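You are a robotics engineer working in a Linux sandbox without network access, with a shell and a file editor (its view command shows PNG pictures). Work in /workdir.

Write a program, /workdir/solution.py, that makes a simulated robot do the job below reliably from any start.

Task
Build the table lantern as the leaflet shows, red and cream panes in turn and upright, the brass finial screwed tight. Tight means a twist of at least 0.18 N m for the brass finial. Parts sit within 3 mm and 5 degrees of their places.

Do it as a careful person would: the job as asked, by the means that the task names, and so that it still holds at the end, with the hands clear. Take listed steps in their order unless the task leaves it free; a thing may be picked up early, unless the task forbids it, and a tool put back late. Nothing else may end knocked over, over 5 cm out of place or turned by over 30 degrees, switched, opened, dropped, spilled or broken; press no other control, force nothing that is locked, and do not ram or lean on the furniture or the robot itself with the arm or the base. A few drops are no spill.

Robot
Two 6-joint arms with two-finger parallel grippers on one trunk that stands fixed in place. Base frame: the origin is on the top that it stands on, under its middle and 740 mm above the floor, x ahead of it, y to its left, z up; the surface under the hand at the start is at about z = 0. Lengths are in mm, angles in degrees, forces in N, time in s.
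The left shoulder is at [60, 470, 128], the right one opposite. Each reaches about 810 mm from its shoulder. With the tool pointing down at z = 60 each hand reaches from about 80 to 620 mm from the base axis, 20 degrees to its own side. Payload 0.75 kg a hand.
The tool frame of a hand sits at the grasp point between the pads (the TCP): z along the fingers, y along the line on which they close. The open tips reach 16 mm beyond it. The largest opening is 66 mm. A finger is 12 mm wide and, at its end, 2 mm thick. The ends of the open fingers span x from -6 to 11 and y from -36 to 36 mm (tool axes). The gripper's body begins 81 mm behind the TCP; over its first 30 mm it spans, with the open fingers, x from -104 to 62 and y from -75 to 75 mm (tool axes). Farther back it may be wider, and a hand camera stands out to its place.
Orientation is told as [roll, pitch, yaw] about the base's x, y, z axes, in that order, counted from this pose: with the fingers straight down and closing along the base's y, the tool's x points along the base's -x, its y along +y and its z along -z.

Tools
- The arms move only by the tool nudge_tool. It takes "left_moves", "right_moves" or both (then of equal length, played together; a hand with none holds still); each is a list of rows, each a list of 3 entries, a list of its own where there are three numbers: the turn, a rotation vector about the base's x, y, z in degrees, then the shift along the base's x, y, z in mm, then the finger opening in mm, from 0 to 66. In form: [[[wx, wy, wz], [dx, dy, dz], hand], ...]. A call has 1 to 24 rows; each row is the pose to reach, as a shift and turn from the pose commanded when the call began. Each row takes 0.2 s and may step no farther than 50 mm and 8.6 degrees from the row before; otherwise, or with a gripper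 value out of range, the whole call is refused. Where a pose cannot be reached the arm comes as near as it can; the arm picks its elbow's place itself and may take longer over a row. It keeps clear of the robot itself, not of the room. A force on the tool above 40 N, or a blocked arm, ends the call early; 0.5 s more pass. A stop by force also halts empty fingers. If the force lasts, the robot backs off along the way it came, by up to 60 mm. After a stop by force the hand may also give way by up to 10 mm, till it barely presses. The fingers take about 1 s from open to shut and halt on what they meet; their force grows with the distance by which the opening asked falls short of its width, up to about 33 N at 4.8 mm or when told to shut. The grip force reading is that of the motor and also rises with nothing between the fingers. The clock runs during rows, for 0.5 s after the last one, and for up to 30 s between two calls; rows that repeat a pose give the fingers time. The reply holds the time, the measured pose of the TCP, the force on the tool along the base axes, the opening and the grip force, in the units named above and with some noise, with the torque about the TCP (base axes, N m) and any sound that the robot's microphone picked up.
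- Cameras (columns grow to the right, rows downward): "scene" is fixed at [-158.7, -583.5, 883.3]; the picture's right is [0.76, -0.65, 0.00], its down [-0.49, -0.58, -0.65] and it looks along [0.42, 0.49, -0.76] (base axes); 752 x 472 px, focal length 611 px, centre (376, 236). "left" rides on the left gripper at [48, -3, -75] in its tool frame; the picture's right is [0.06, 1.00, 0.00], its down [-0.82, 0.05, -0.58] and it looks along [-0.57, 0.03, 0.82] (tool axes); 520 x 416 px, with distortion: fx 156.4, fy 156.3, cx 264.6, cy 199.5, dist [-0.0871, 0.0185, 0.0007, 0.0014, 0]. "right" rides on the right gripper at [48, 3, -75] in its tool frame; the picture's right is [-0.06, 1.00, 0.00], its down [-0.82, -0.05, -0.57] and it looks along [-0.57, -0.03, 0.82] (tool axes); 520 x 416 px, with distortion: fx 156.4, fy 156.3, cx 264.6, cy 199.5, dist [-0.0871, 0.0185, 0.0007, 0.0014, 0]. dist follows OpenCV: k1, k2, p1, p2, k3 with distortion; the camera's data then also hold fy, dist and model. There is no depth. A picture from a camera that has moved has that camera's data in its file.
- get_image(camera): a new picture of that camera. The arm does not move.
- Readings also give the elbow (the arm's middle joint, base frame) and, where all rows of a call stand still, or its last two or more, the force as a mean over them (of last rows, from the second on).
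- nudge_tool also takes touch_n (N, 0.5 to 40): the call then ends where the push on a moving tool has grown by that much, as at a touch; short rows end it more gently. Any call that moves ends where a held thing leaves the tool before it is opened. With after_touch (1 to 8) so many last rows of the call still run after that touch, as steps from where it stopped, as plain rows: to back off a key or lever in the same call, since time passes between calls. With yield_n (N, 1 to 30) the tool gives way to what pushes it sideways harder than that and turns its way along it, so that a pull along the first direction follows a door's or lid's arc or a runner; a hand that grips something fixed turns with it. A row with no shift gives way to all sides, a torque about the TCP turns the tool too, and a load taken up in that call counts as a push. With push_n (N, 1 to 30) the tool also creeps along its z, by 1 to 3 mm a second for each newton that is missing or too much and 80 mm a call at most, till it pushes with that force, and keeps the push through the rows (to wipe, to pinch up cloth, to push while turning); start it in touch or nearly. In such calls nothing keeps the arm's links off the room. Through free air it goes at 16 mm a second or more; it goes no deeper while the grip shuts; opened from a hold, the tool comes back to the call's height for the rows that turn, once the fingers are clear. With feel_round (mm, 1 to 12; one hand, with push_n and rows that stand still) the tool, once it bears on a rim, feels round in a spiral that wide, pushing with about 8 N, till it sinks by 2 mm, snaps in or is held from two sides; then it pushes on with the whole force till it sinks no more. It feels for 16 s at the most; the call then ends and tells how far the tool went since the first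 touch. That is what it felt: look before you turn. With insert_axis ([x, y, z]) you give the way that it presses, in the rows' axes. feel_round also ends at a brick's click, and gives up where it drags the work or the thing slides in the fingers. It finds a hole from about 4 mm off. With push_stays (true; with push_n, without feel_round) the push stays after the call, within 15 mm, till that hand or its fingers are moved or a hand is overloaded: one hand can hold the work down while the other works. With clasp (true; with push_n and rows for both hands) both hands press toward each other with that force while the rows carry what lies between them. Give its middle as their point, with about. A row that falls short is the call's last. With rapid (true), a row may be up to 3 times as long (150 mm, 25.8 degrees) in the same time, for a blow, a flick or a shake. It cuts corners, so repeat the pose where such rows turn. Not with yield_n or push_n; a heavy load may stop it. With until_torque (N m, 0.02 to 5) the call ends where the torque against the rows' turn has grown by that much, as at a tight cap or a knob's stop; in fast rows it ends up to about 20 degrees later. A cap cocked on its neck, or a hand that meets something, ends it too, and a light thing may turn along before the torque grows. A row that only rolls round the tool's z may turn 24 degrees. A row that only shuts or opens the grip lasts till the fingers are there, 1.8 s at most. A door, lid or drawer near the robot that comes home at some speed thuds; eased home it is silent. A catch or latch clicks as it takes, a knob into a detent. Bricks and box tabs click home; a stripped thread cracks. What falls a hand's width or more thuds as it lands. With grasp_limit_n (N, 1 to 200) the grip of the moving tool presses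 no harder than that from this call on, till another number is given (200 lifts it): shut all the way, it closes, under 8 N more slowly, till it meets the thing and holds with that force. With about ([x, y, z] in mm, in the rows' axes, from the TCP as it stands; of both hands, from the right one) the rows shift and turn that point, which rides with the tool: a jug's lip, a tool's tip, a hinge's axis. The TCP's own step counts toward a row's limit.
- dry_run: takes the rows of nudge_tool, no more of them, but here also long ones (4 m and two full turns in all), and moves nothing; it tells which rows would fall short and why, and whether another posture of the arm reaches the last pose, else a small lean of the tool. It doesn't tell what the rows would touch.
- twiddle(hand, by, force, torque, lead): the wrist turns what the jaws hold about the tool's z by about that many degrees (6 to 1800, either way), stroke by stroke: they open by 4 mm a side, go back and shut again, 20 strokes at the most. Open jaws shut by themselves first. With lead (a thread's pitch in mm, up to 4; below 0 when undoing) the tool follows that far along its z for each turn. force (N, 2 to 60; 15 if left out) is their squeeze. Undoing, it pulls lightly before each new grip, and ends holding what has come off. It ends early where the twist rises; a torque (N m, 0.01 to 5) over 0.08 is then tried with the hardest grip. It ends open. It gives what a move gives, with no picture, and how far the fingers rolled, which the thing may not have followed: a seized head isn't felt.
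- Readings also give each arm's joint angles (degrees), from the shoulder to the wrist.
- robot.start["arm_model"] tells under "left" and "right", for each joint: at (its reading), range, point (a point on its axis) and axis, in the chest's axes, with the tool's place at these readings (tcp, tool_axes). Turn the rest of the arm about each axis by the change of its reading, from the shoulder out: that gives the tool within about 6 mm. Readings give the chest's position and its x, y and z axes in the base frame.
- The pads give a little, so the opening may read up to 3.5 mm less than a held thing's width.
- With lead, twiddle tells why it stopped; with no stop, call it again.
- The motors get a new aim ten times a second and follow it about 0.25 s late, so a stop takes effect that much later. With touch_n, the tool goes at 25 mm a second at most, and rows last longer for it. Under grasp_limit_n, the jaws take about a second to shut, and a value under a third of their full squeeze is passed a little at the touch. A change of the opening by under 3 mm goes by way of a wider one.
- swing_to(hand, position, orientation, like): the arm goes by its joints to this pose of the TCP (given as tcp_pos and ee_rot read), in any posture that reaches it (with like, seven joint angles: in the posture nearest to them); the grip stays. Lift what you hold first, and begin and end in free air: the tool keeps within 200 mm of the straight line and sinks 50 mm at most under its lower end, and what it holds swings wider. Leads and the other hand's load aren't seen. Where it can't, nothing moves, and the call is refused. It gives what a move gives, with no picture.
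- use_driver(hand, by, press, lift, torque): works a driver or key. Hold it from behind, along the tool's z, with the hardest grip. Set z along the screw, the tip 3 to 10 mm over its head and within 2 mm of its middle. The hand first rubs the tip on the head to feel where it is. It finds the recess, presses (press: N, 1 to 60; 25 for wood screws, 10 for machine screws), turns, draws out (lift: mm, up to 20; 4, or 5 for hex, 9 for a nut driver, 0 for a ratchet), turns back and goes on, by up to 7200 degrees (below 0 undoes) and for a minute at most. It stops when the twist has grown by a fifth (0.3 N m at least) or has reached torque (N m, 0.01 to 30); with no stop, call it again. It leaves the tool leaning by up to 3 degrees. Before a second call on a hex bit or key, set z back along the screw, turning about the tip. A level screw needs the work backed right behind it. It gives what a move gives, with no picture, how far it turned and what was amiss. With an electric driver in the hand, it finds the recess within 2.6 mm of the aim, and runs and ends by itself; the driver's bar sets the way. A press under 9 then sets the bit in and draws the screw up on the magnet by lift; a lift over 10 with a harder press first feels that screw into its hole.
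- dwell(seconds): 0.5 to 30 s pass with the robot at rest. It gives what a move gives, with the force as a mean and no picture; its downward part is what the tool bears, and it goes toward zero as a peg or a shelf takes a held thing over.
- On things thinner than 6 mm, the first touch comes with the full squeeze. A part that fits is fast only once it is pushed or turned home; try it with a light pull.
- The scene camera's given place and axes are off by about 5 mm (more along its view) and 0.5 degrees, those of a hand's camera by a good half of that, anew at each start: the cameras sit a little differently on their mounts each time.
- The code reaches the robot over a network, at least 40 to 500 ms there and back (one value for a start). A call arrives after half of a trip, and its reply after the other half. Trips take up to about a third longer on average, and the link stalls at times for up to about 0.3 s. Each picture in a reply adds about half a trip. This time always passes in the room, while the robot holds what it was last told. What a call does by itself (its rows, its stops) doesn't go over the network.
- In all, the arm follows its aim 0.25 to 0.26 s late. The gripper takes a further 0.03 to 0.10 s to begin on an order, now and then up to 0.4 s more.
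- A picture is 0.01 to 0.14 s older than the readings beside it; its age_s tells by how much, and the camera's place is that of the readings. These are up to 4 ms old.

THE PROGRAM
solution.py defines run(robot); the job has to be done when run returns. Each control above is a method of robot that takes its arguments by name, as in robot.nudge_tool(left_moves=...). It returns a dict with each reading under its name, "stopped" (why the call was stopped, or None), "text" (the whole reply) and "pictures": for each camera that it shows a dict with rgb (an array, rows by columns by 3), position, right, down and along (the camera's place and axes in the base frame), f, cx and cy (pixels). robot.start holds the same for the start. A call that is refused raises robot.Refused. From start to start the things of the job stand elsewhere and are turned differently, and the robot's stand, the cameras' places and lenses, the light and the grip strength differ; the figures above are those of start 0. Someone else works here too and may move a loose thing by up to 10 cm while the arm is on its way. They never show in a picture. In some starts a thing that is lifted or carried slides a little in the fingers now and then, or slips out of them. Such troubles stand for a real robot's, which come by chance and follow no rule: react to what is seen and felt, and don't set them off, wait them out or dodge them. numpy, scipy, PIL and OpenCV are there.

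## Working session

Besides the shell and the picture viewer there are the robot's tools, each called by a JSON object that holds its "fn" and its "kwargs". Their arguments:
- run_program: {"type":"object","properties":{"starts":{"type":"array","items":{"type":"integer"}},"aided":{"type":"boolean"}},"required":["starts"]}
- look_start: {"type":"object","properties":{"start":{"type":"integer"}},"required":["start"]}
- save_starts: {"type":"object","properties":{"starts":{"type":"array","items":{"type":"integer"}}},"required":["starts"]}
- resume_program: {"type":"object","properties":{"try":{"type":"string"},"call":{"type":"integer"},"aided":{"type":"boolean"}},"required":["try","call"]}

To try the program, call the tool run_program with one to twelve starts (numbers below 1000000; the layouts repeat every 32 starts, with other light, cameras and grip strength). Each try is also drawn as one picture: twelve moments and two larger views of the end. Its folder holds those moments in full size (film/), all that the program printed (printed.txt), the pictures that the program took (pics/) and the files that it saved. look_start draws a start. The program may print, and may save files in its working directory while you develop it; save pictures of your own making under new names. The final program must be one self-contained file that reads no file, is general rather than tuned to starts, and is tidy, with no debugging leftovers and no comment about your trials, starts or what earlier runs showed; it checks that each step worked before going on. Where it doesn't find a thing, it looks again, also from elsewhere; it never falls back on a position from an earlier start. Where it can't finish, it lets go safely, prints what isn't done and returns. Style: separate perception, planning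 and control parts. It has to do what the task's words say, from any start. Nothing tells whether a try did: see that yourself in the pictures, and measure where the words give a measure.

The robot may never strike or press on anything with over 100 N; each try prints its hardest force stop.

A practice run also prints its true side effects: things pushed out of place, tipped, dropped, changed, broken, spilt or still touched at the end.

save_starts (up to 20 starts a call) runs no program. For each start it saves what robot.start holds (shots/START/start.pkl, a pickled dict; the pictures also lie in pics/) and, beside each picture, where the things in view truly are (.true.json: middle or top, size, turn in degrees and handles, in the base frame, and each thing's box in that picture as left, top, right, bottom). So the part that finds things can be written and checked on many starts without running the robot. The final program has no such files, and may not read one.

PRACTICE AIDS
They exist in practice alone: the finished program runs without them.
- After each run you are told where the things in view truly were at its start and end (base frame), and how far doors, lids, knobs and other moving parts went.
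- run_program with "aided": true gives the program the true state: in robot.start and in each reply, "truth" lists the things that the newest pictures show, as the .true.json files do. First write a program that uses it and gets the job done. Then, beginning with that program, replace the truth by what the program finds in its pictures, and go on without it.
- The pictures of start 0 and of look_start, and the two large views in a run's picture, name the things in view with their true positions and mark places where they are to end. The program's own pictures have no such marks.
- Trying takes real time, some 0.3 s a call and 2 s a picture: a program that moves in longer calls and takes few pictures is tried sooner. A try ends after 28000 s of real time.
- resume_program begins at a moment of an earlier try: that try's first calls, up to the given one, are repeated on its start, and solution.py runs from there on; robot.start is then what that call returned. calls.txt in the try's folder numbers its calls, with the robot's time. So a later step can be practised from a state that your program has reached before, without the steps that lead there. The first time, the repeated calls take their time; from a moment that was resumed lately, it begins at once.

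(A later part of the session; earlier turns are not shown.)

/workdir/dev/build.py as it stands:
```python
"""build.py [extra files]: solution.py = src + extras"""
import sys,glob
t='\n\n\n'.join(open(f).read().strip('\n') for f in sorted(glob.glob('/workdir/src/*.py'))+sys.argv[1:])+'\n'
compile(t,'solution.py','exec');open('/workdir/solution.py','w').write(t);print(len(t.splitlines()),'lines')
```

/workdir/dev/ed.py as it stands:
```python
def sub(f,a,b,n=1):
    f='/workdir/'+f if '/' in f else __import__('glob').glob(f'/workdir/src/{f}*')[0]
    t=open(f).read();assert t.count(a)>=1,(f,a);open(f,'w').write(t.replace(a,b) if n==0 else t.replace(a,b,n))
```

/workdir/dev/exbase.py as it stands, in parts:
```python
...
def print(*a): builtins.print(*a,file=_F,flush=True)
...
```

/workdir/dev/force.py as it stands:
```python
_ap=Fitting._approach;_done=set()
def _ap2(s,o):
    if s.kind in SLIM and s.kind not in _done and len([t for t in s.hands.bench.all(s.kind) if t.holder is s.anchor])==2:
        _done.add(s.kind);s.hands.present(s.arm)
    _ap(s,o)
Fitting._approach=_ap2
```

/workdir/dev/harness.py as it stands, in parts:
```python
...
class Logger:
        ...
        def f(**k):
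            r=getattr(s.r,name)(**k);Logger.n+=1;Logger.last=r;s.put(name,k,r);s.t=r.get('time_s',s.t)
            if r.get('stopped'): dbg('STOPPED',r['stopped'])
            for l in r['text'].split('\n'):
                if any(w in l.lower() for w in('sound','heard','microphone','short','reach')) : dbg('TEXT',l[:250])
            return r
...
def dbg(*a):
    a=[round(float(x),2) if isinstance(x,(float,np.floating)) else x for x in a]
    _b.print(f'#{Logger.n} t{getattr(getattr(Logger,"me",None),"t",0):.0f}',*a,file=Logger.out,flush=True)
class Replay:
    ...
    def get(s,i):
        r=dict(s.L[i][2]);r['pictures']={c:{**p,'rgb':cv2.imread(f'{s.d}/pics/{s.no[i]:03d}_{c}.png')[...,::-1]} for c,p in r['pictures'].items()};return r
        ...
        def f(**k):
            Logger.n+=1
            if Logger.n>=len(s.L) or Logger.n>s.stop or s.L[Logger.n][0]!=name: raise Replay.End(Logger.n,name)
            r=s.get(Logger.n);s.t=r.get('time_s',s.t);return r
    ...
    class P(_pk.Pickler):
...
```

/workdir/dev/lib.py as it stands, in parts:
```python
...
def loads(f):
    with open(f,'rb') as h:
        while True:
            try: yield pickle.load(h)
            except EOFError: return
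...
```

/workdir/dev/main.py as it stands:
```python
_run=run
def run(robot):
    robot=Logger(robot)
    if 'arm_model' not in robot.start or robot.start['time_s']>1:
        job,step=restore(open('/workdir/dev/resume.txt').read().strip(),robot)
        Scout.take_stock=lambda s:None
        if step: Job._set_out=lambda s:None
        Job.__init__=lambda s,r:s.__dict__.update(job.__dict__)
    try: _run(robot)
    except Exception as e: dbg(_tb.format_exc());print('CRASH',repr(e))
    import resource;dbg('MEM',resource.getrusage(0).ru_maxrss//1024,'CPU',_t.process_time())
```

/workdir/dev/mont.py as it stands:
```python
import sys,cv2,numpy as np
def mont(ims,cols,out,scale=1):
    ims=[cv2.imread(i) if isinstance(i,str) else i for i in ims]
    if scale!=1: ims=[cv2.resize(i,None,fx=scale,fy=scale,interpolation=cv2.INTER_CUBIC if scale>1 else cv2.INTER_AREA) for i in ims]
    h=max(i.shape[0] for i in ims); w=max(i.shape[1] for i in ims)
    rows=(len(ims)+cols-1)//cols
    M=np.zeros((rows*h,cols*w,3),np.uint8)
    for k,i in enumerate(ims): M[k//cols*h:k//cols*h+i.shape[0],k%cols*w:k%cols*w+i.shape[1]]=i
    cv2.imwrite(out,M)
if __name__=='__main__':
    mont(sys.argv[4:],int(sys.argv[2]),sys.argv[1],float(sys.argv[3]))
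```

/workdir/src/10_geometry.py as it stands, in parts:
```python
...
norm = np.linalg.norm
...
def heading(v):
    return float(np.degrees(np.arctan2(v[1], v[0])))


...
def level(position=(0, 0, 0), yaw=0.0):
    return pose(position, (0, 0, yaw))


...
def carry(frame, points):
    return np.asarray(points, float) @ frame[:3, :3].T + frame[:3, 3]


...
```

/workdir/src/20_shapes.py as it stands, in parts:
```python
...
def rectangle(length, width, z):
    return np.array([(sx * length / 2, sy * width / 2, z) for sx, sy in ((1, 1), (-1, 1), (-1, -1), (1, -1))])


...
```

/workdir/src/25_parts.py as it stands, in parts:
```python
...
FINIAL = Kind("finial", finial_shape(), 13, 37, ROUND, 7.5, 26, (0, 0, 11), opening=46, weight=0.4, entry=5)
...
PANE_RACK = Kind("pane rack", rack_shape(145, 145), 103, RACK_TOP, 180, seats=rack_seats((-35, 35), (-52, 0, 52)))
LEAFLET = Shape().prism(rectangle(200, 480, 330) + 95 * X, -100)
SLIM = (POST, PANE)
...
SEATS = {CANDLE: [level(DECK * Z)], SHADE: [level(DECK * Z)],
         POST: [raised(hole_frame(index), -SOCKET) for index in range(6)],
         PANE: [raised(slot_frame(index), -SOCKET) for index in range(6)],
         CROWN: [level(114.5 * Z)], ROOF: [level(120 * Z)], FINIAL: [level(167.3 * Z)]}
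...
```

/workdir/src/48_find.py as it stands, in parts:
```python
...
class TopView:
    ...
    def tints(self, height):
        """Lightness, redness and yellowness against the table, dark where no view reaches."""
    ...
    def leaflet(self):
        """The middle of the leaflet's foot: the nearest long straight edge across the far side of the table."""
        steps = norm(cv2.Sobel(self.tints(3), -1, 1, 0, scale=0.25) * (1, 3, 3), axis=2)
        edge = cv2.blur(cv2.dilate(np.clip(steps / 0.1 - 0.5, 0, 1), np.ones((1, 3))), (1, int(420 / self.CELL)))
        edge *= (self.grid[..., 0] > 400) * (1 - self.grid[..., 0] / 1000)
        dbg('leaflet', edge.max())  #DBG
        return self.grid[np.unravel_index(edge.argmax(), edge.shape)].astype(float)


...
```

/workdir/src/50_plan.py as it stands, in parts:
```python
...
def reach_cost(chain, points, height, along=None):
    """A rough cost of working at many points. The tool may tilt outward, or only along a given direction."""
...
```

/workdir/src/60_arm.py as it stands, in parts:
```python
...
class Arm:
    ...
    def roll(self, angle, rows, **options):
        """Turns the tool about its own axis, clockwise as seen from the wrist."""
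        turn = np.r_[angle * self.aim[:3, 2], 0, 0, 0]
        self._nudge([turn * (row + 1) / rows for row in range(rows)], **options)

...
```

```bash
cd /workdir; rm runs/019_start117/ck48.pkl; cd dev; cat > /tmp/e.py <<'EOF'
from ed import sub
t=open('/workdir/src/48_find.py').read()
a=t.index('        """The middle of the leaflet');b=t.index("        dbg('leaflet'")
t=t[:a]+'''        """The middle of the leaflet's foot: a long edge across the table, behind which it is bluer."""
        lightness, _, yellowness = np.moveaxis(self.tints(3), 2, 0)
        paper = np.clip(-yellowness / 0.08, 0, 1) * (np.abs(lightness) < 0.5)
        steps = cv2.filter2D(paper, -1, np.repeat([[-1.0, 1.0]], 8, 1))
        edge = cv2.blur(steps, (1, int(420 / self.CELL))) * (self.grid[..., 0] > 300)
'''+t[b:]
open('/workdir/src/48_find.py','w').write(t)
sub('25_','rectangle(200, 480, 330) + 95 * X','rectangle(200, 480, 330) + 92 * X')
EOF
PYTHONPATH=. python /tmp/e.py; cd ..; cat > dev/tq2.py <<'EOF'
from lib import *
import re
for d in sorted(r for p in sys.argv[1:] for r in glob.glob(f'runs/{p}*')):
    t=open(d+'/out.txt').read();L=list(loads(d+'/log.pkl'))
    for n in map(int,re.findall(r'#(\d+) t\d+ TIGHTEN',t)):
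        h='left' if 'left_moves' in L[n][1] else 'right';o=[]
        i0=max(i for i in range(n) if 'until_torque' in L[i][1]);i1=max(i for i in range(n) if len(L[i][1].get(h+'_moves',[]))==1)
        for i in range(i0,len(L)):
            T=L[i][2].get('truth') or [];f=[x for x in T if 'finial' in x['name']];c=[x for x in T if 'roof' in x['name']]
            if L[i][0]=='get_image' and f and c: o.append(f"{f[0]['yaw']:.0f}/{c[0]['yaw']:.0f}")
            elif i==i0 or i1<=i<=n+3: o.append(f"({L[i][2][h+'_ft_torque'][2]:.2f})")
        print(d[-3:],'grip',L[n][2][h+'_grasp_force'],'strokes',[round(float(x)) for x in re.findall(r'STROKE (\S+)',t)],*o)
EOF
python dev/tq2.py 019
```

```text
110 grip 22.1 strokes [160, 322, 321, 322, 321, 322, 322, 81] (-0.19) 86/-50 86/-50 (-0.04) (0.09) (0.28) (0.33) (0.00) (0.01) (-0.02) 83/-50 83/-50
112 grip 32.8 strokes [166, 318, 318, 318, 318, 318, 318, 90] (-0.14) -20/-110 -20/-110 (0.02) (0.14) (0.22) (0.31) (0.03) (-0.03) (-0.01) -21/-111 -21/-111
114 grip 27.1 strokes [170, 325, 325, 325, 324, 325, 325, 42] (-0.07) 157/130 157/130 (0.05) (0.04) (0.10) (0.14) (0.16) (0.25) (0.27) (-0.01) (0.02) (-0.01) 152/130 152/130
115 grip 33.2 strokes [172, 326, 326, 325, 326, 326, 325, 54] (-0.20) 134/-112 134/-112 (-0.01) (0.17) (0.27) (0.36) (0.11) (0.02) (-0.04) 130/-113 130/-113
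116 grip 32.6 strokes [172, 324, 324, 324, 324, 325, 324, 46] (-0.15) 121/-109 121/-109 (0.00) (0.13) (0.19) (0.20) (0.19) (0.19) (0.29) (0.28) (-0.03) (-0.02) (0.01) 118/-109 118/-109
118 grip 33.2 strokes [174, 327, 327, 327, 327, 327, 327, 23] (-0.04) 91/-50 91/-50 (0.01) (0.11) (0.16) (0.20) (0.11) (0.24) (0.25) (0.30) (0.06) (-0.02) (0.01) 85/-51 85/-51
119 grip 28.3 strokes [168, 321, 321, 321, 321, 321, 321, 69] (-0.11) -104/-50 -104/-50 (-0.01) (0.05) (0.20) (0.21) (0.30) (0.37) (0.02) (-0.01) (-0.03) -113/-51 -113/-51
```

```bash
cd /workdir; for a in "110 383 420" "114 383 420" "116 434 470"; do set -- $a; echo $1; awk -v a=$2 -v b=$3 '{n=substr($1,2)+0} n>=a && n<=b' runs/019_start$1/out.txt | grep -E "ADD|TAP|TRUE|SEATED|GRASP" | sed 's/  */ /g' | cut -c1-150; done
```

```text
110
#383 t722 GRASP pane [-0.07 -0.17 0.41 -0.41 -0.63 -0.93] width 4.1
#394 t741 TAP pane [0. 0.] [-0.06 0.53 17.59] [-0.57 0.41 -0.02 -0.77 -0.95 9.02]
#394 t741 TRUE [320.0, 35.0, 68.0] [16.0, 120.0] tilt 0 yaw -110.0 mine [327.04 38.04 71.57] 70.2
#397 t746 SEATED pane [ 0.48 -0.38 0.05 0.37 0.42 2.72]
#397 t746 TRUE [320.0, 35.0, 62.0] [10.0, 114.0] tilt 0 yaw -110.0 mine [327.15 38.16 65.02] 70.2
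#399 t749 SEATED pane [ 0.65 -0.4 0.05 0.44 1.06 2.77]
#399 t749 TRUE [320.0, 35.0, 62.0] [10.0, 114.0] tilt 0 yaw -110.0 mine [327.76 38.88 65.22] 70.18
#405 t767 TRUE [230.0, -62.0, 202.0] [150.0, 254.0] tilt 0 yaw 180.0 mine [235.33 -59.78 200.83] 0.04
#416 t791 TAP pane [0. 0.] [ 0.05 0.58 16.53] [-0.16 0.35 0.01 0.05 -0.35 11.93]
#416 t791 TRUE [321.0, 37.0, 75.0] [23.0, 128.0] tilt 1 yaw -110.0 mine [327.75 38.26 74.32] 70.29
114
#394 t688 TAP pane [0. 0.] [ 0.3 1.2 18.52] [-0.64 0.06 0.1 -0.02 -0.84 7.49]
#394 t688 TRUE [189.0, 60.0, 65.0] [12.0, 117.0] tilt 1 yaw -170.0 mine [191.74 60.25 68.9 ] 10.7
#397 t693 SEATED pane [ 0.79 -0.18 0.16 0.48 1.43 4.53]
#397 t693 TRUE [189.0, 60.0, 62.0] [10.0, 114.0] tilt 0 yaw -170.0 mine [191.89 60.99 66.42] 10.75
#399 t695 SEATED pane [ 0.76 -0.33 0.24 0.99 1.05 4.53]
#399 t695 TRUE [189.0, 60.0, 62.0] [10.0, 114.0] tilt 0 yaw -170.0 mine [192.32 60.54 66.31] 10.83
#405 t713 TRUE [232.0, -62.0, 201.0] [149.0, 253.0] tilt 0 yaw 179.0 mine [234.75 -59.6 202.56] 0.28
116
#445 t770 TAP pane [0. 0.] [ 0.04 0.87 18.76] [-0.19 0.16 -0.19 -0.54 -0.36 9.9 ]
#445 t770 TRUE [202.0, 46.0, 69.0] [17.0, 121.0] tilt 0 yaw -170.0 mine [198.79 49.04 72.16] 9.84
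#448 t774 SEATED pane [ 0.28 -0.1 -0.06 -0.39 1.55 2.79]
#448 t774 TRUE [202.0, 47.0, 62.0] [10.0, 114.0] tilt 0 yaw -170.0 mine [198.92 50.38 65.43] 9.92
#450 t776 SEATED pane [ 0.25 -0.07 -0.06 -0.32 1.41 2.78]
#450 t776 TRUE [202.0, 47.0, 62.0] [10.0, 114.0] tilt 0 yaw -170.0 mine [198.87 50.39 65.44] 9.92
#456 t792 TRUE [238.0, -62.0, 201.0] [149.0, 253.0] tilt 0 yaw -180.0 mine [234.97 -60.23 199.7 ] -0.34
#467 t813 TAP pane [0. 0.] [ 0.3 0.93 18.5 ] [-0.71 0.26 -0.12 -1.02 -0.37 8.77]
#467 t813 TRUE [203.0, 47.0, 71.0] [19.0, 123.0] tilt 1 yaw -170.0 mine [198.57 49.28 71.02] 9.89
#469 t816 SEATED pane [ 0.04 -0.1 -0.28 -0.98 0.08 -0.67]
#469 t816 TRUE [202.0, 47.0, 62.0] [10.0, 114.0] tilt 0 yaw -170.0 mine [198.17 49.11 61.85] 9.74
```

```bash
cd /workdir/dev; cat > /tmp/e.py <<'EOF'
from ed import sub
sub('73_','''        for _ in range(15):
            self.arm.roll(3.5, 3)
            twists.append(self.arm.twist)
            gain = np.mean(twists[-2:]) - reached
''','''        for _ in range(18):
            self.arm.roll(3, 3)
            twists.append(self.arm.twist)
            gain = max(np.mean(twists[-2:]), twists[-1] - 0.04) - reached
''')
EOF
PYTHONPATH=. python /tmp/e.py; cd ..; (python dev/simplan.py 0 16 2 p > /tmp/a.txt 2>&1 & python dev/simplan.py 16 32 2 p > /tmp/b.txt 2>&1; wait); grep -E "TROUBLE|!|\(|hand|Error" /tmp/a.txt /tmp/b.txt | cut -c1-220; python dev/build.py dev/harness.py dev/force.py dev/main.py
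```

```text
/tmp/a.txt:13 [  -2 -198] >baL0[210  40] caL0 shR0 poL0 poL0 poL0 poL0 poL0 poL0 paR0 paR0 paR0 paR10 paL10 paR10 crL0 roR10 >fiR0[ 260 -300] fiR0(101) TROUBLE no hand can bring the finial to its place 7s
2074 lines
```

```bash
cd /workdir/dev; cat > /tmp/e.py <<'EOF'
from ed import sub
sub('50_','def reach_cost(chain, points, height, along=None):','def reach_cost(chain, points, height, along=None, most_tilt=40):')
sub('50_','np.where(tilt < 40,','np.where(tilt < most_tilt,')
sub('50_','''    cost += 3 * np.min([reach_cost(arm.chain, centres, SEATS[FINIAL][0][2, 3] + 40) for arm in arms], 0)''','''    cost += 3 * np.min([reach_cost(arm.chain, centres, SEATS[FINIAL][0][2, 3] + 40, most_tilt=0) for arm in arms], 0)''')
sub('50_','''    reach = np.array([reach_cost(arm.chain, points, 60) for arm in arms])
    fetch, deliver = (np.array([[reach_cost(arm.chain, frame[:3, 3], height)] for arm in arms])
                      for frame, height in ((thing.frame, 60), (site, SEATS[thing.kind][0][2, 3] + 40)))
    cost = np.maximum(reach, fetch).min(0) + 3 * np.maximum(reach, deliver).min(0)
''','''
    def carrying(frame, most_tilt):
        return np.min([np.maximum(*(reach_cost(arm.chain, place, height + 40, most_tilt=most_tilt)
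                                    for place, height in ((points, 0), (frame[:3, 3], frame[2, 3])))) for arm in arms], 0)

    cost = carrying(thing.frame, 40) + 3 * carrying(site @ SEATS[thing.kind][0], 0 if thing.kind is FINIAL else 40)
''')
EOF
PYTHONPATH=. python /tmp/e.py; cd ..; for s in 2 3; do (python dev/simplan.py 0 16 $s p > /tmp/a.txt 2>&1 & python dev/simplan.py 16 32 $s p > /tmp/b.txt 2>&1; wait); grep -E "TROUBLE|!|\(|hand|Error|^13 " /tmp/a.txt /tmp/b.txt | cut -c1-220; done; python dev/build.py dev/harness.py dev/force.py dev/main.py
```

```text
/tmp/a.txt:13 [  -2 -198] >baL0[210  40] >fiR20[ 40 160] 10s
/tmp/a.txt:13 [-35 137] >baL0[210  40] 8s
2076 lines
```

{"fn": "run_program", "kwargs": {"starts": [120,121,122,124,125,126,127,128,111,117], "aided": true}}

```text
start 120: the program ran to its end; ended at 1247 s after 732 calls; force stops 0; side effects: none; picture: runs/020_start120/film.png
truly, at the start (base frame, mm): battery candle middle [245.0, -69.0, 28.0], turned -14.0 degrees; amber shade middle [454.0, 32.0, 33.0], turned -37.0 degrees; lantern post middle [174.0, 426.0, 63.0], turned 89.0 degrees; red pane middle [176.0, -185.0, 58.0], turned -92.0 degrees; lantern post middle [173.0, 381.0, 63.0], turned 89.0 degrees; cream pane middle [174.0, -255.0, 58.0], turned -92.0 degrees; lantern post middle [173.0, 336.0, 63.0], turned 89.0 degrees; red pane middle [228.0, -187.0, 58.0], turned -92.0 degrees; lantern post middle [224.0, 426.0, 63.0], turned 89.0 degrees; cream pane middle [226.0, -257.0, 58.0], turned -92.0 degrees; lantern post middle [223.0, 381.0, 63.0], turned 89.0 degrees; red pane middle [280.0, -189.0, 58.0], turned -92.0 degrees; lantern post middle [223.0, 336.0, 63.0], turned 89.0 degrees; cream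 pane middle [278.0, -259.0, 58.0], turned -92.0 degrees; crown frame middle [385.0, 384.0, 29.0], turned -95.0 degrees; green roof middle [439.0, -168.0, 21.0], turned -85.0 degrees
truly, at the end (base frame, mm): battery candle middle [207.0, -18.0, 52.0], turned -33.0 degrees; amber shade middle [208.0, -18.0, 57.0], turned -42.0 degrees; lantern post middle [253.0, -71.0, 67.0], turned 17.0 degrees; lantern post middle [276.0, -5.0, 67.0], turned 157.0 degrees; cream pane middle [264.0, -38.0, 62.0], turned -110.0 degrees; lantern post middle [162.0, 36.0, 67.0], turned 92.0 degrees; red pane middle [218.0, -77.0, 62.0], turned -170.0 degrees; lantern post middle [184.0, -83.0, 67.0], turned 0.0 degrees; cream pane middle [163.0, -55.0, 62.0], turned -50.0 degrees; lantern post middle [138.0, -30.0, 67.0], turned 50.0 degrees; red pane middle [153.0, 3.0, 62.0], turned -110.0 degrees; lantern post middle [231.0, 48.0, 67.0], turned 29.0 degrees; crown frame middle [207.0, -17.0, 144.0], turned -170.0 degrees; green roof middle [207.0, -17.0, 141.0], turned -110.0 degrees; brass finial middle [207.0, -17.0, 181.0], turned -101.0 degrees; post rack middle [198.0, 381.0, 10.0], turned -90.0 degrees
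The lantern is built.

start 121: the program ran to its end; ended at 1180 s after 668 calls; force stops 0; side effects: none; picture: runs/020_start121/film.png
truly, at the start (base frame, mm): battery candle middle [337.0, 148.0, 28.0], turned 178.0 degrees; amber shade middle [-62.0, -246.0, 33.0], turned -170.0 degrees; lantern post middle [76.0, 321.0, 63.0], turned 75.0 degrees; red pane middle [141.0, -176.0, 58.0], turned -93.0 degrees; lantern post middle [64.0, 277.0, 63.0], turned 75.0 degrees; cream pane middle [137.0, -246.0, 58.0], turned -93.0 degrees; lantern post middle [53.0, 234.0, 63.0], turned 75.0 degrees; red pane middle [193.0, -179.0, 58.0], turned -93.0 degrees; lantern post middle [124.0, 308.0, 63.0], turned 75.0 degrees; cream pane middle [189.0, -249.0, 58.0], turned -93.0 degrees; lantern post middle [113.0, 265.0, 63.0], turned 75.0 degrees; red pane middle [245.0, -182.0, 58.0], turned -93.0 degrees; lantern post middle [101.0, 221.0, 63.0], turned 75.0 degrees; cream pane middle [241.0, -252.0, 58.0], turned -93.0 degrees; crown frame middle [366.0, 352.0, 29.0], turned 162.0 degrees; green roof middle [375.0, -190.0, 21.0], turned -90.0 degrees
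truly, at the end (base frame, mm): lantern post middle [257.0, -74.0, 67.0], turned 65.0 degrees; lantern post middle [188.0, -86.0, 67.0], turned 97.0 degrees; cream pane middle [222.0, -80.0, 62.0], turned -170.0 degrees; lantern post middle [235.0, 46.0, 67.0], turned 77.0 degrees; red pane middle [269.0, -41.0, 62.0], turned -110.0 degrees; lantern post middle [143.0, -33.0, 67.0], turned -1.0 degrees; cream pane middle [152.0, 1.0, 62.0], turned -110.0 degrees; lantern post middle [166.0, 33.0, 67.0], turned 55.0 degrees; red pane middle [201.0, 39.0, 62.0], turned -170.0 degrees; lantern post middle [281.0, -8.0, 67.0], turned 154.0 degrees; cream pane middle [258.0, 19.0, 62.0], turned -50.0 degrees; green roof middle [212.0, -21.0, 141.0], turned -110.0 degrees; brass finial middle [211.0, -20.0, 181.0], turned -63.0 degrees; pane rack middle [191.0, -214.0, 10.0], turned -93.0 degrees; post rack middle [88.0, 274.0, 10.0], turned -105.0 degrees
The lantern is built.

start 122: the program ran to its end; ended at 1476 s after 771 calls; force stops 0; side effects: none; picture: runs/020_start122/film.png
truly, at the start (base frame, mm): battery candle middle [68.0, 256.0, 28.0], turned 15.0 degrees; amber shade middle [499.0, -41.0, 33.0], turned 132.0 degrees; lantern post middle [258.0, 342.0, 63.0], turned 76.0 degrees; red pane middle [149.0, -140.0, 58.0], turned -120.0 degrees; lantern post middle [247.0, 298.0, 63.0], turned 76.0 degrees; cream pane middle [114.0, -201.0, 58.0], turned -120.0 degrees; lantern post middle [236.0, 255.0, 63.0], turned 76.0 degrees; red pane middle [194.0, -166.0, 58.0], turned -120.0 degrees; lantern post middle [306.0, 330.0, 63.0], turned 76.0 degrees; cream pane middle [159.0, -227.0, 58.0], turned -120.0 degrees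; lantern post middle [295.0, 287.0, 63.0], turned 76.0 degrees; red pane middle [239.0, -192.0, 58.0], turned -120.0 degrees; lantern post middle [285.0, 243.0, 63.0], turned 76.0 degrees; cream pane middle [204.0, -253.0, 58.0], turned -120.0 degrees; crown frame middle [441.0, 294.0, 29.0], turned 101.0 degrees; green roof middle [453.0, -250.0, 21.0], turned -74.0 degrees
truly, at the end (base frame, mm): lantern post middle [285.0, -75.0, 67.0], turned 19.0 degrees; red pane middle [251.0, -82.0, 62.0], turned -169.0 degrees; lantern post middle [216.0, -88.0, 67.0], turned 72.0 degrees; cream pane middle [299.0, -43.0, 62.0], turned -109.0 degrees; lantern post middle [309.0, -9.0, 67.0], turned 70.0 degrees; cream pane middle [194.0, -62.0, 62.0], turned -50.0 degrees; lantern post middle [171.0, -35.0, 67.0], turned 51.0 degrees; green roof middle [239.0, -22.0, 141.0], turned -50.0 degrees; brass finial middle [240.0, -22.0, 181.0], turned -136.0 degrees; post rack middle [268.0, 294.0, 10.0], turned -103.0 degrees; pane rack middle [174.0, -200.0, 10.0], turned -120.0 degrees
The lantern is built.

start 124: the program ran to its end; ended at 1285 s after 745 calls; force stops 0; side effects: none; picture: runs/020_start124/film.png
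truly, at the start (base frame, mm): battery candle middle [428.0, 49.0, 28.0], turned -90.0 degrees; amber shade middle [156.0, 36.0, 33.0], turned -99.0 degrees; lantern post middle [194.0, 362.0, 63.0], turned 72.0 degrees; red pane middle [155.0, -209.0, 58.0], turned -59.0 degrees; lantern post middle [180.0, 319.0, 63.0], turned 72.0 degrees; cream pane middle [191.0, -269.0, 58.0], turned -59.0 degrees; lantern post middle [166.0, 277.0, 63.0], turned 72.0 degrees; red pane middle [200.0, -182.0, 58.0], turned -59.0 degrees; lantern post middle [242.0, 346.0, 63.0], turned 72.0 degrees; cream pane middle [236.0, -242.0, 58.0], turned -59.0 degrees; lantern post middle [228.0, 304.0, 63.0], turned 72.0 degrees; red pane middle [244.0, -155.0, 58.0], turned -59.0 degrees; lantern post middle [213.0, 261.0, 63.0], turned 72.0 degrees; cream pane middle [280.0, -215.0, 58.0], turned -59.0 degrees; crown frame middle [360.0, 517.0, 29.0], turned -88.0 degrees; green roof middle [423.0, -95.0, 21.0], turned -88.0 degrees
truly, at the end (base frame, mm): lantern post middle [248.0, -65.0, 67.0], turned 29.0 degrees; lantern post middle [272.0, 1.0, 67.0], turned 123.0 degrees; red pane middle [258.0, -32.0, 62.0], turned -110.0 degrees; lantern post middle [179.0, -77.0, 67.0], turned 5.0 degrees; lantern post middle [134.0, -22.0, 67.0], turned 51.0 degrees; red pane middle [157.0, -50.0, 62.0], turned -51.0 degrees; cream pane middle [214.0, -71.0, 62.0], turned -171.0 degrees; green roof middle [203.0, -11.0, 141.0], turned -51.0 degrees; brass finial middle [203.0, -11.0, 181.0], turned -113.0 degrees; post rack middle [202.0, 313.0, 10.0], turned -108.0 degrees; pane rack middle [217.0, -213.0, 10.0], turned -59.0 degrees
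The lantern is built.

start 125: the program ran to its end; ended at 1192 s after 637 calls; force stops 0; side effects: none; picture: runs/020_start125/film.png
truly, at the start (base frame, mm): battery candle middle [137.0, 276.0, 28.0], turned 113.0 degrees; amber shade middle [78.0, 83.0, 33.0], turned -8.0 degrees; lantern post middle [241.0, 397.0, 63.0], turned 91.0 degrees; red pane middle [124.0, -126.0, 58.0], turned -114.0 degrees; lantern post middle [242.0, 352.0, 63.0], turned 91.0 degrees; cream pane middle [95.0, -190.0, 58.0], turned -114.0 degrees; lantern post middle [243.0, 307.0, 63.0], turned 91.0 degrees; red pane middle [171.0, -148.0, 58.0], turned -114.0 degrees; lantern post middle [291.0, 398.0, 63.0], turned 91.0 degrees; cream pane middle [142.0, -211.0, 58.0], turned -114.0 degrees; lantern post middle [292.0, 353.0, 63.0], turned 91.0 degrees; red pane middle [218.0, -169.0, 58.0], turned -114.0 degrees; lantern post middle [293.0, 308.0, 63.0], turned 91.0 degrees; cream pane middle [190.0, -233.0, 58.0], turned -114.0 degrees; crown frame middle [410.0, 379.0, 29.0], turned 85.0 degrees; green roof middle [367.0, -108.0, 21.0], turned -98.0 degrees
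truly, at the end (base frame, mm): lantern post middle [219.0, -40.0, 67.0], turned 52.0 degrees; lantern post middle [154.0, -15.0, 67.0], turned 48.0 degrees; red pane middle [246.0, -18.0, 62.0], turned -141.0 degrees; lantern post middle [273.0, 5.0, 67.0], turned 44.0 degrees; lantern post middle [142.0, 54.0, 67.0], turned 88.0 degrees; red pane middle [150.0, 20.0, 62.0], turned -81.0 degrees; cream pane middle [186.0, -27.0, 62.0], turned -21.0 degrees; green roof middle [207.0, 29.0, 141.0], turned -81.0 degrees; brass finial middle [207.0, 29.0, 181.0], turned 59.0 degrees; post rack middle [265.0, 354.0, 10.0], turned -89.0 degrees; pane rack middle [157.0, -180.0, 10.0], turned -115.0 degrees; leaflet middle [603.0, 155.0, 133.0], turned -89.0 degrees
The lantern is built.

start 126: the program ran to its end; ended at 1137 s after 652 calls; force stops 0; side effects: none; picture: runs/020_start126/film.png
truly, at the start (base frame, mm): battery candle middle [163.0, 158.0, 28.0], turned -163.0 degrees; amber shade middle [481.0, 132.0, 33.0], turned 67.0 degrees; lantern post middle [209.0, 408.0, 63.0], turned 67.0 degrees; red pane middle [154.0, -145.0, 58.0], turned -88.0 degrees; lantern post middle [192.0, 366.0, 63.0], turned 67.0 degrees; cream pane middle [156.0, -215.0, 58.0], turned -88.0 degrees; lantern post middle [174.0, 325.0, 63.0], turned 67.0 degrees; red pane middle [206.0, -143.0, 58.0], turned -88.0 degrees; lantern post middle [255.0, 388.0, 63.0], turned 67.0 degrees; cream pane middle [208.0, -213.0, 58.0], turned -88.0 degrees; lantern post middle [237.0, 347.0, 63.0], turned 67.0 degrees; red pane middle [258.0, -141.0, 58.0], turned -88.0 degrees; lantern post middle [219.0, 305.0, 63.0], turned 67.0 degrees; cream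 pane middle [260.0, -211.0, 58.0], turned -88.0 degrees; crown frame middle [462.0, 343.0, 29.0], turned 62.0 degrees; green roof middle [421.0, -172.0, 21.0], turned 56.0 degrees
truly, at the end (base frame, mm): lantern post middle [238.0, -49.0, 67.0], turned -4.0 degrees; lantern post middle [274.0, 11.0, 67.0], turned 112.0 degrees; red pane middle [256.0, -19.0, 62.0], turned -121.0 degrees; lantern post middle [168.0, -48.0, 67.0], turned -5.0 degrees; cream pane middle [203.0, -48.0, 62.0], turned 179.0 degrees; lantern post middle [134.0, 14.0, 67.0], turned 59.0 degrees; red pane middle [151.0, -17.0, 62.0], turned -61.0 degrees; green roof middle [205.0, 13.0, 141.0], turned 59.0 degrees; brass finial middle [205.0, 13.0, 181.0], turned 162.0 degrees; post rack middle [210.0, 360.0, 10.0], turned -114.0 degrees; pane rack middle [207.0, -178.0, 10.0], turned -88.0 degrees
The lantern is built.

start 127: the program ran to its end; ended at 1428 s after 732 calls; force stops 0; side effects: none; picture: runs/020_start127/film.png
truly, at the start (base frame, mm): battery candle middle [37.0, 299.0, 28.0], turned -124.0 degrees; amber shade middle [-12.0, -109.0, 33.0], turned 154.0 degrees; lantern post middle [225.0, 368.0, 63.0], turned 79.0 degrees; red pane middle [209.0, -154.0, 58.0], turned -101.0 degrees; lantern post middle [216.0, 324.0, 63.0], turned 79.0 degrees; cream pane middle [196.0, -223.0, 58.0], turned -101.0 degrees; lantern post middle [207.0, 280.0, 63.0], turned 79.0 degrees; red pane middle [260.0, -165.0, 58.0], turned -101.0 degrees; lantern post middle [274.0, 358.0, 63.0], turned 79.0 degrees; cream pane middle [247.0, -233.0, 58.0], turned -101.0 degrees; lantern post middle [265.0, 314.0, 63.0], turned 79.0 degrees; red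 pane middle [311.0, -175.0, 58.0], turned -101.0 degrees; lantern post middle [256.0, 270.0, 63.0], turned 79.0 degrees; cream pane middle [298.0, -244.0, 58.0], turned -101.0 degrees; crown frame middle [433.0, 313.0, 29.0], turned -73.0 degrees; green roof middle [504.0, -264.0, 21.0], turned 166.0 degrees
truly, at the end (base frame, mm): lantern post middle [244.0, -50.0, 67.0], turned -12.0 degrees; lantern post middle [280.0, 10.0, 67.0], turned 147.0 degrees; red pane middle [262.0, -20.0, 62.0], turned -121.0 degrees; cream pane middle [209.0, -50.0, 62.0], turned 179.0 degrees; green roof middle [210.0, 11.0, 141.0], turned -121.0 degrees; brass finial middle [210.0, 11.0, 181.0], turned -127.0 degrees; post rack middle [238.0, 321.0, 10.0], turned -102.0 degrees; pane rack middle [252.0, -201.0, 10.0], turned -102.0 degrees
The lantern is built.

start 128: the program ran to its end; ended at 1264 s after 638 calls; force stops 0; side effects: none; picture: runs/020_start128/film.png
truly, at the start (base frame, mm): battery candle middle [169.0, 194.0, 28.0], turned 91.0 degrees; amber shade middle [385.0, -36.0, 33.0], turned 94.0 degrees; lantern post middle [78.0, 360.0, 63.0], turned 94.0 degrees; red pane middle [49.0, -209.0, 58.0], turned -62.0 degrees; lantern post middle [81.0, 315.0, 63.0], turned 94.0 degrees; cream pane middle [81.0, -270.0, 58.0], turned -62.0 degrees; lantern post middle [84.0, 270.0, 63.0], turned 94.0 degrees; red pane middle [95.0, -184.0, 58.0], turned -62.0 degrees; lantern post middle [128.0, 363.0, 63.0], turned 94.0 degrees; cream pane middle [127.0, -246.0, 58.0], turned -62.0 degrees; lantern post middle [131.0, 318.0, 63.0], turned 94.0 degrees; red pane middle [141.0, -160.0, 58.0], turned -62.0 degrees; lantern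 post middle [134.0, 274.0, 63.0], turned 94.0 degrees; cream pane middle [173.0, -222.0, 58.0], turned -62.0 degrees; crown frame middle [342.0, 363.0, 29.0], turned -133.0 degrees; green roof middle [432.0, -192.0, 21.0], turned -92.0 degrees
truly, at the end (base frame, mm): battery candle middle [241.0, -31.0, 52.0], turned -143.0 degrees; amber shade middle [240.0, -31.0, 57.0], turned 119.0 degrees; lantern post middle [287.0, -83.0, 67.0], turned 86.0 degrees; red pane middle [296.0, -49.0, 62.0], turned -109.0 degrees; lantern post middle [309.0, -18.0, 67.0], turned 124.0 degrees; cream pane middle [252.0, -90.0, 62.0], turned -169.0 degrees; lantern post middle [218.0, -97.0, 67.0], turned 61.0 degrees; red pane middle [195.0, -70.0, 62.0], turned -49.0 degrees; lantern post middle [195.0, 22.0, 67.0], turned 128.0 degrees; cream pane middle [285.0, 7.0, 62.0], turned -49.0 degrees; lantern post middle [264.0, 35.0, 67.0], turned 106.0 degrees; lantern post middle [172.0, -44.0, 67.0], turned -23.0 degrees; cream pane middle [183.0, -11.0, 62.0], turned -109.0 degrees; crown frame middle [240.0, -31.0, 144.0], turned -169.0 degrees; green roof middle [240.0, -31.0, 141.0], turned -108.0 degrees; brass finial middle [240.0, -31.0, 181.0], turned -55.0 degrees
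The lantern is built.

start 111: the program ran to its end; ended at 1189 s after 643 calls; force stops 0; side effects: none; picture: runs/020_start111/film.png
truly, at the start (base frame, mm): battery candle middle [337.0, 218.0, 28.0], turned 153.0 degrees; amber shade middle [42.0, -223.0, 33.0], turned -41.0 degrees; lantern post middle [77.0, 292.0, 63.0], turned 122.0 degrees; red pane middle [151.0, -176.0, 58.0], turned -91.0 degrees; lantern post middle [101.0, 253.0, 63.0], turned 122.0 degrees; cream pane middle [150.0, -246.0, 58.0], turned -91.0 degrees; lantern post middle [125.0, 215.0, 63.0], turned 122.0 degrees; red pane middle [203.0, -178.0, 58.0], turned -91.0 degrees; lantern post middle [119.0, 318.0, 63.0], turned 122.0 degrees; cream pane middle [202.0, -248.0, 58.0], turned -91.0 degrees; lantern post middle [143.0, 280.0, 63.0], turned 122.0 degrees; red pane middle [255.0, -179.0, 58.0], turned -91.0 degrees; lantern post middle [167.0, 242.0, 63.0], turned 122.0 degrees; cream pane middle [254.0, -249.0, 58.0], turned -91.0 degrees; crown frame middle [297.0, 340.0, 29.0], turned -179.0 degrees; green roof middle [375.0, -140.0, 21.0], turned -90.0 degrees
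truly, at the end (base frame, mm): lantern post middle [259.0, -3.0, 67.0], turned 168.0 degrees; red pane middle [143.0, -52.0, 62.0], turned -50.0 degrees; lantern post middle [234.0, -68.0, 67.0], turned 114.0 degrees; lantern post middle [166.0, -79.0, 67.0], turned 98.0 degrees; red pane middle [247.0, -36.0, 62.0], turned -111.0 degrees; lantern post middle [121.0, -25.0, 67.0], turned 91.0 degrees; cream pane middle [199.0, -72.0, 62.0], turned -171.0 degrees; green roof middle [189.0, -14.0, 141.0], turned -111.0 degrees; brass finial middle [190.0, -14.0, 181.0], turned 148.0 degrees; post rack middle [122.0, 268.0, 10.0], turned -58.0 degrees; pane rack middle [202.0, -213.0, 10.0], turned -91.0 degrees
The lantern is built.

start 117: the program ran to its end; ended at 1243 s after 695 calls; force stops 0; side effects: none; picture: runs/020_start117/film.png
truly, at the start (base frame, mm): battery candle middle [61.0, 119.0, 28.0], turned -94.0 degrees; amber shade middle [419.0, -25.0, 33.0], turned 136.0 degrees; lantern post middle [111.0, 325.0, 63.0], turned 115.0 degrees; red pane middle [94.0, -198.0, 58.0], turned -70.0 degrees; lantern post middle [130.0, 284.0, 63.0], turned 115.0 degrees; cream pane middle [118.0, -263.0, 58.0], turned -70.0 degrees; lantern post middle [149.0, 243.0, 63.0], turned 115.0 degrees; red pane middle [143.0, -180.0, 58.0], turned -70.0 degrees; lantern post middle [156.0, 346.0, 63.0], turned 115.0 degrees; cream pane middle [167.0, -246.0, 58.0], turned -70.0 degrees; lantern post middle [175.0, 305.0, 63.0], turned 115.0 degrees; red pane middle [191.0, -162.0, 58.0], turned -70.0 degrees; lantern post middle [194.0, 264.0, 63.0], turned 115.0 degrees; cream pane middle [215.0, -228.0, 58.0], turned -70.0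 degrees; crown frame middle [371.0, 294.0, 29.0], turned -36.0 degrees; green roof middle [401.0, -184.0, 21.0], turned -88.0 degrees
truly, at the end (base frame, mm): lantern post middle [156.0, 45.0, 67.0], turned 121.0 degrees; red pane middle [191.0, 50.0, 62.0], turned -169.0 degrees; lantern post middle [270.0, 5.0, 67.0], turned 172.0 degrees; lantern post middle [133.0, -20.0, 67.0], turned 95.0 degrees; red pane middle [256.0, -28.0, 62.0], turned -109.0 degrees; lantern post middle [247.0, -61.0, 67.0], turned 86.0 degrees; cream pane middle [212.0, -65.0, 62.0], turned -169.0 degrees; lantern post middle [178.0, -74.0, 67.0], turned 98.0 degrees; lantern post middle [225.0, 58.0, 67.0], turned 97.0 degrees; cream pane middle [144.0, 13.0, 62.0], turned -110.0 degrees; green roof middle [202.0, -8.0, 141.0], turned -50.0 degrees; brass finial middle [202.0, -8.0, 181.0], turned -37.0 degrees; post rack middle [151.0, 299.0, 10.0], turned -65.0 degrees; pane rack middle [154.0, -213.0, 10.0], turned -70.0 degrees
The lantern is built.
```

```bash
cd /workdir; cat > dev/end.py <<'EOF'
from lib import *
for d in sorted(r for p in sys.argv[1:] for r in glob.glob(f'runs/{p}*')):
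    L=[l[2].get('truth') or [] for l in loads(d+'/log.pkl')]
    R=[T for T in L if any(x['name']=='crown frame' and abs(x['centre'][2]-144)<2 for x in T) or any('roof' in x['name'] and abs(x['centre'][2]-141)<2 for x in T)]
    if not R: continue
    f=[x for x in R[-1] if 'finial' in x['name'] or 'roof' in x['name']];c=np.mean([x['centre'] for x in f],0);yaw=f[0]['yaw'];P={}
    for T in R:
        for x in T:
            v=np.subtract(x['centre'],c)
            if norm(v[:2])<80 and ('pane' in x['name'] or 'post' in x['name']): P[round((heading(v)-yaw)/30)%12]=x
    c=np.mean([x['centre'] for k,x in P.items() if k%2==0],0) if sum(k%2==0 for k in P)==6 else c;o=[]
    for k,x in sorted(P.items()):
        v=carry(level(yaw=-yaw-30*k),np.subtract(x['centre'],c))
        if k%2: o.append(f"{x['name'][0]}{v[0]-60.6:+.1f},{v[1]:+.1f} t{x['tilt']}")
    print(d[5:],' | '.join(o))
EOF
python dev/end.py 019 020;  cd runs; grep -H -E "TROUBLE|STOPPED|TEXT|FOUND AGAIN|TIGHTEN" 020*/out.txt | grep -v "STOPPED.*torque" | sed 's/020_start//;s/.out.txt//' | cut -c1-170; grep -c " fingers " 020*/out.txt | tr '\n' ' '
```

```text
019_start110 r-0.4,-0.8 t0 | c-0.3,-0.2 t0 | r+0.0,+0.1 t0 | c-0.3,-0.0 t0 | r+0.4,+0.1 t0 | c-2.5,-0.8 t3
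019_start112 r+0.3,+0.8 t0 | c+2.7,+0.7 t3 | r-0.0,+1.2 t0 | c+0.3,+1.1 t0 | r-1.5,+1.3 t2 | c+0.2,+0.9 t0
019_start114 c+2.3,-0.2 t2 | r-2.1,-0.3 t3 | c-0.3,+0.5 t0 | r+2.5,-0.8 t3 | c-1.9,-0.1 t2 | r-0.1,-0.5 t0
019_start115 c+0.0,+1.3 t0 | r+0.2,+1.9 t0 | c-0.3,+0.9 t0 | r-0.0,+1.0 t0 | c+0.2,+0.8 t0 | r-0.5,+1.1 t0
019_start116 c-2.9,-1.2 t3 | r-2.0,-1.8 t2 | c+0.4,-1.2 t0 | r+1.8,+0.3 t2 | c+0.0,-0.5 t0 | r-0.3,-1.0 t0
019_start118 c+0.4,+0.6 t0 | r+0.4,+0.4 t0 | c-0.1,+0.4 t0 | r+0.2,+0.1 t0 | c-0.1,+0.3 t0 | r+0.6,+0.6 t0
019_start119 c+0.0,+0.2 t0 | r+0.5,+1.3 t0 | c-0.2,+0.9 t0 | r+2.5,+1.2 t3 | c+0.3,+1.5 t0 | r+0.7,+0.1 t0
020_start111 c-1.8,-0.4 t3 | r+1.3,+0.0 t2 | c-0.4,-0.1 t0 | r+0.1,+0.7 t0 | c+1.9,-0.5 t3 | r+0.1,-0.0 t0
020_start117 r-2.5,-0.3 t3 | c+2.8,+0.1 t3 | r-1.8,+0.3 t2 | c+0.6,+0.1 t0 | r+0.2,+0.1 t0 | c-2.5,+0.4 t3
020_start120 r-0.2,+0.2 t0 | c-0.3,+0.1 t0 | r+0.5,+0.3 t0 | c-0.2,-0.2 t0 | r-2.5,-0.7 t3 | c-2.5,+0.2 t3
020_start121 c-0.0,-0.2 t0 | r+0.0,+1.1 t0 | c+0.2,+0.3 t0 | r-0.3,+0.2 t0 | c+2.8,+0.4 t3 | r-0.1,+1.0 t0
020_start122 c+2.3,+0.6 t3 | r-0.0,+0.1 t0 | c+0.5,+1.1 t0 | r-0.2,-0.4 t0 | c+0.1,+1.3 t0 | r-0.5,+0.9 t0
020_start124 r-2.2,+1.0 t3 | c-0.3,+0.1 t0 | r+0.4,+1.6 t0 | c-0.1,+1.8 t0 | r-0.2,+1.3 t0 | c+0.2,+0.3 t0
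020_start125 r+0.4,-0.1 t0 | c+0.5,-0.1 t0 | r+0.2,-0.6 t0 | c-0.1,+0.8 t0 | r-2.2,+0.4 t3 | c-0.1,+0.0 t0
020_start126 r-0.3,-0.1 t0 | c-0.0,-0.2 t0 | r-0.0,+0.3 t0 | c+0.1,+0.2 t0 | r+0.4,-0.3 t0 | c-2.1,-0.0 t3
020_start127 c+0.2,+1.4 t0 | r+0.1,+0.5 t0 | c-2.4,+1.1 t3 | r+1.6,+0.8 t2 | c+0.1,+1.3 t0 | r-0.1,+0.6 t0
020_start128 c-0.4,-1.4 t0 | r-2.5,-0.2 t3 | c-2.5,-1.4 t3 | r-2.5,-0.2 t3 | c+0.5,-1.0 t0 | r-0.3,-1.6 t0
111:#635 t1175 TIGHTEN [0.   0.06 0.08 0.13 0.16 0.22 0.26 0.29] 24.4
117:#687 t1229 TIGHTEN [0.   0.11 0.22 0.25 0.27] 25.0
120:#678 t1172 TIGHTEN [0.   0.12 0.16 0.16 0.17 0.14 0.07] 24.6
120:#693 t1192 TIGHTEN [0.   0.15 0.12 0.2  0.17 0.12 0.05] 24.6
120:#706 t1209 TIGHTEN [0.   0.09 0.2  0.18 0.21 0.14 0.09] 24.8
120:#721 t1228 TIGHTEN [0.   0.05 0.11 0.25 0.19 0.19] 25.0
121:#643 t1144 TIGHTEN [0.   0.12 0.19 0.2  0.17 0.1 ] 24.5
121:#658 t1164 TIGHTEN [0.   0.14 0.14 0.16 0.14 0.1  0.14 0.22 0.3 ] 24.5
122:#455 t886 TROUBLE the pane does not go into its place
122:#762 t1461 TIGHTEN [0.   0.1  0.18 0.21 0.18 0.25 0.35] 24.9
124:#736 t1271 TIGHTEN [0.   0.1  0.1  0.23 0.23 0.25 0.15] 24.5
125:#629 t1179 TIGHTEN [0.   0.14 0.02 0.11 0.13 0.17 0.23 0.25 0.29] 24.3
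126:#642 t1121 TIGHTEN [0.   0.04 0.21 0.31] 24.4
127:#712 t1396 TIGHTEN [0.   0.08 0.15 0.17 0.22 0.12 0.09] 24.4
127:#723 t1412 TIGHTEN [0.   0.15 0.19 0.25 0.3 ] 24.9
128:#628 t1242 TIGHTEN [0.   0.18 0.36] 28.8
020_start111/out.txt:2 020_start117/out.txt:2 020_start120/out.txt:2 020_start121/out.txt:2 020_start122/out.txt:5 020_start124/out.txt:4 020_start125/out.txt:2 020_start126/out.txt:2 020_start127/out.txt:4 020_start128/out.txt:3 
```

```bash
cd /workdir; python dev/tq2.py 020_start12[01478]; grep -A1 STROKE runs/020_start128/out.txt | grep -v "^--" | sed 's/  */ /g' | cut -c1-140; sed -n '/#61[0-9] /,$p' runs/020_start128/out.txt | grep -E "own|track|settle|TIGHT|TRUE" | sed 's/  */ /g' | cut -c1-140 | tail -18
```

```text
120 grip 29.9 strokes [176, 322, 322, 322, 322, 322, 322, 72] (-0.23) (-0.02) (0.12) (0.16) (0.17) (0.17) (0.15) (0.07) (0.01) (0.01) (0.00)
120 grip 29.8 strokes [176, 322, 322, 322, 322, 322, 322, 72] (-0.23) (-0.05) (0.15) (0.13) (0.21) (0.18) (0.13) (0.05) (-0.03) (0.02) (-0.01)
120 grip 30.3 strokes [176, 322, 322, 322, 322, 322, 322, 72] (-0.23) (0.00) (0.10) (0.21) (0.17) (0.22) (0.15) (0.10) (0.02) (0.01) (-0.04)
120 grip 30.1 strokes [176, 322, 322, 322, 322, 322, 322, 72] (-0.23) (-0.01) (0.05) (0.10) (0.26) (0.19) (0.19) (0.00) (0.02) (-0.01)
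121 grip 28.4 strokes [172, 325, 325, 324, 325, 325, 325, 46] (-0.14) -60/-110 -60/-110 (0.01) (0.12) (0.19) (0.20) (0.17) (0.10) (0.00) (-0.03) (0.01) -62/-110 -63/-110 -63/-110
121 grip 28.2 strokes [172, 325, 325, 324, 325, 325, 325, 46] (-0.14) -60/-110 -60/-110 -62/-110 (0.00) (0.14) (0.14) (0.16) (0.14) (0.10) (0.14) (0.22) (0.30) (0.02) (0.00) (-0.04) -63/-110 -63/-110
124 grip 28.3 strokes [172, 324, 324, 325, 324, 324, 324, 38] (-0.03) -105/-50 -105/-50 (0.01) (0.09) (0.11) (0.22) (0.23) (0.26) (0.16) (0.04) (-0.01) (0.00) -113/-51 -113/-51
127 grip 33.1 strokes [163, 327, 327, 326, 327, 327, 326, 40] (-0.03) -119/-121 -119/-121 (-0.07) (0.08) (0.15) (0.17) (0.22) (0.12) (0.09) (-0.01) (0.05) (0.00) -123/-121 -127/-121 -127/-121
127 grip 33.7 strokes [163, 327, 327, 326, 327, 327, 326, 40] (-0.03) -119/-121 -119/-121 -123/-121 (0.03) (0.16) (0.19) (0.25) (0.30) (0.01) (-0.02) (0.01) -127/-121 -127/-121
128 grip 33.1 strokes [155, 326, 326, 326, 326, 326, 326, 54] (-0.26) (0.06) (0.18) (0.36) (0.04) (-0.01) (0.01)
#558 t1101 STROKE 155.01 0.09 [247.09 -30.93 187.74] [ -0.02 -0.14 167.59]
#560 t1103 CHECKPOINT 99
#566 t1118 STROKE 326.42 0.02 [248.42 -31.01 185.81] [ -0.15 -0.13 167.18]
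#570 t1125 track base 0.61 204 [ 0.01 0.03 -0.15 0.48 0.39 0.1 ]
#574 t1136 STROKE 326.49 0.02 [249.02 -30.52 185.32] [ -0.21 -0.06 166.28]
#578 t1142 track base 0.6 202 [ 0.08 -0.03 -0.02 0.09 -0.12 0.09]
#582 t1153 STROKE 325.84 0.02 [248.93 -31.01 183.91] [ -0.23 0.01 165.38]
#586 t1159 track base 0.59 205 [ 0.05 0.04 -0.07 0.05 0.27 -0.13]
#590 t1170 STROKE 325.99 0.02 [249.13 -30.9 183.21] [ -0.3 0.01 164.54]
#594 t1176 track base 0.6 205 [-0.04 -0. -0.05 0.05 -0.15 0.02]
#598 t1188 STROKE 325.89 0.02 [248.52 -31.49 181.81] [ -0.44 0.04 163.58]
#602 t1194 track base 0.58 203 [-0.03 0.06 0.21 0.16 -0.17 -0.05]
#606 t1205 STROKE 326.17 0.03 [248.43 -31.38 180.9 ] [ -0.52 0.09 162.62]
#610 t1211 track base 0.59 191 [0.14 0.01 0.02 0.04 0.65 0.2 ]
#614 t1218 STROKE 53.88 -0.26 [248.7 -30.73 181.62] [ -0.52 0.06 161.82]
#619 t1228 went right [246.67 -32.6 209.63] [ 0.09 -0.14 0.02 -0.26 0.31 0.17]
#610 t1211 track base 0.59 191 [0.14 0.01 0.02 0.04 0.65 0.2 ]
#610 t1211 own finial 0.58 40 [ 0.15 -0.06 -0. 0.02 -0.01 0.1 ]
#610 t1211 settle [-0. -0.07 -2.94 -1.03 -0.54] -0.54
#611 t1213 settle [-0.02 0.11 -0.08 0.05 0.09] -0.63
#620 t1228 track base 0.65 222 [-0.04 -0.01 0.47 -1.03 -0.73 -0.17]
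#620 t1228 own finial 0.67 43 [ 0.19 0.08 0. -0.02 0.04 -0.02]
#622 t1231 track base 0.6 206 [-0. 0.05 -0.02 0.49 -0.19 -0.08]
#622 t1231 own finial 0.62 41 [-0.05 -0.13 -0. 0.07 0.01 0.15]
#622 t1231 settle [ 0.02 0.06 -0.01 -1.28 -1.54] -3.82
#623 t1234 settle [ 0.41 -0.07 0.02 0.57 0.76] 0.71
#624 t1236 settle [-0.26 0.14 0.02 -1.25 -1.39] 0.21
#625 t1238 settle [ 0.02 -0.15 0.02 -0.01 0.19] 1.11
#628 t1242 TIGHTEN [0. 0.18 0.36] 28.8
#634 t1250 track base 0.66 226 [-0.02 -0.07 0.14 -0.53 0.98 -0.05]
#634 t1250 own roof 0.69 182 [ 0.14 0.22 -0.01 -0.04 0.03 0.06]
#634 t1250 TRUE [240.0, -31.0, 141.0] [120.0, 163.0] tilt 0 yaw -108.0 mine [247.61 -30.3 141.68] 11.07
#635 t1250 track base 0.67 225 [-0.03 -0.06 0.04 0.16 -0.16 -0.1 ]
#635 t1250 own finial 0.59 42 [ 0.09 -0.05 0. 0.12 0.08 -0.04]
```

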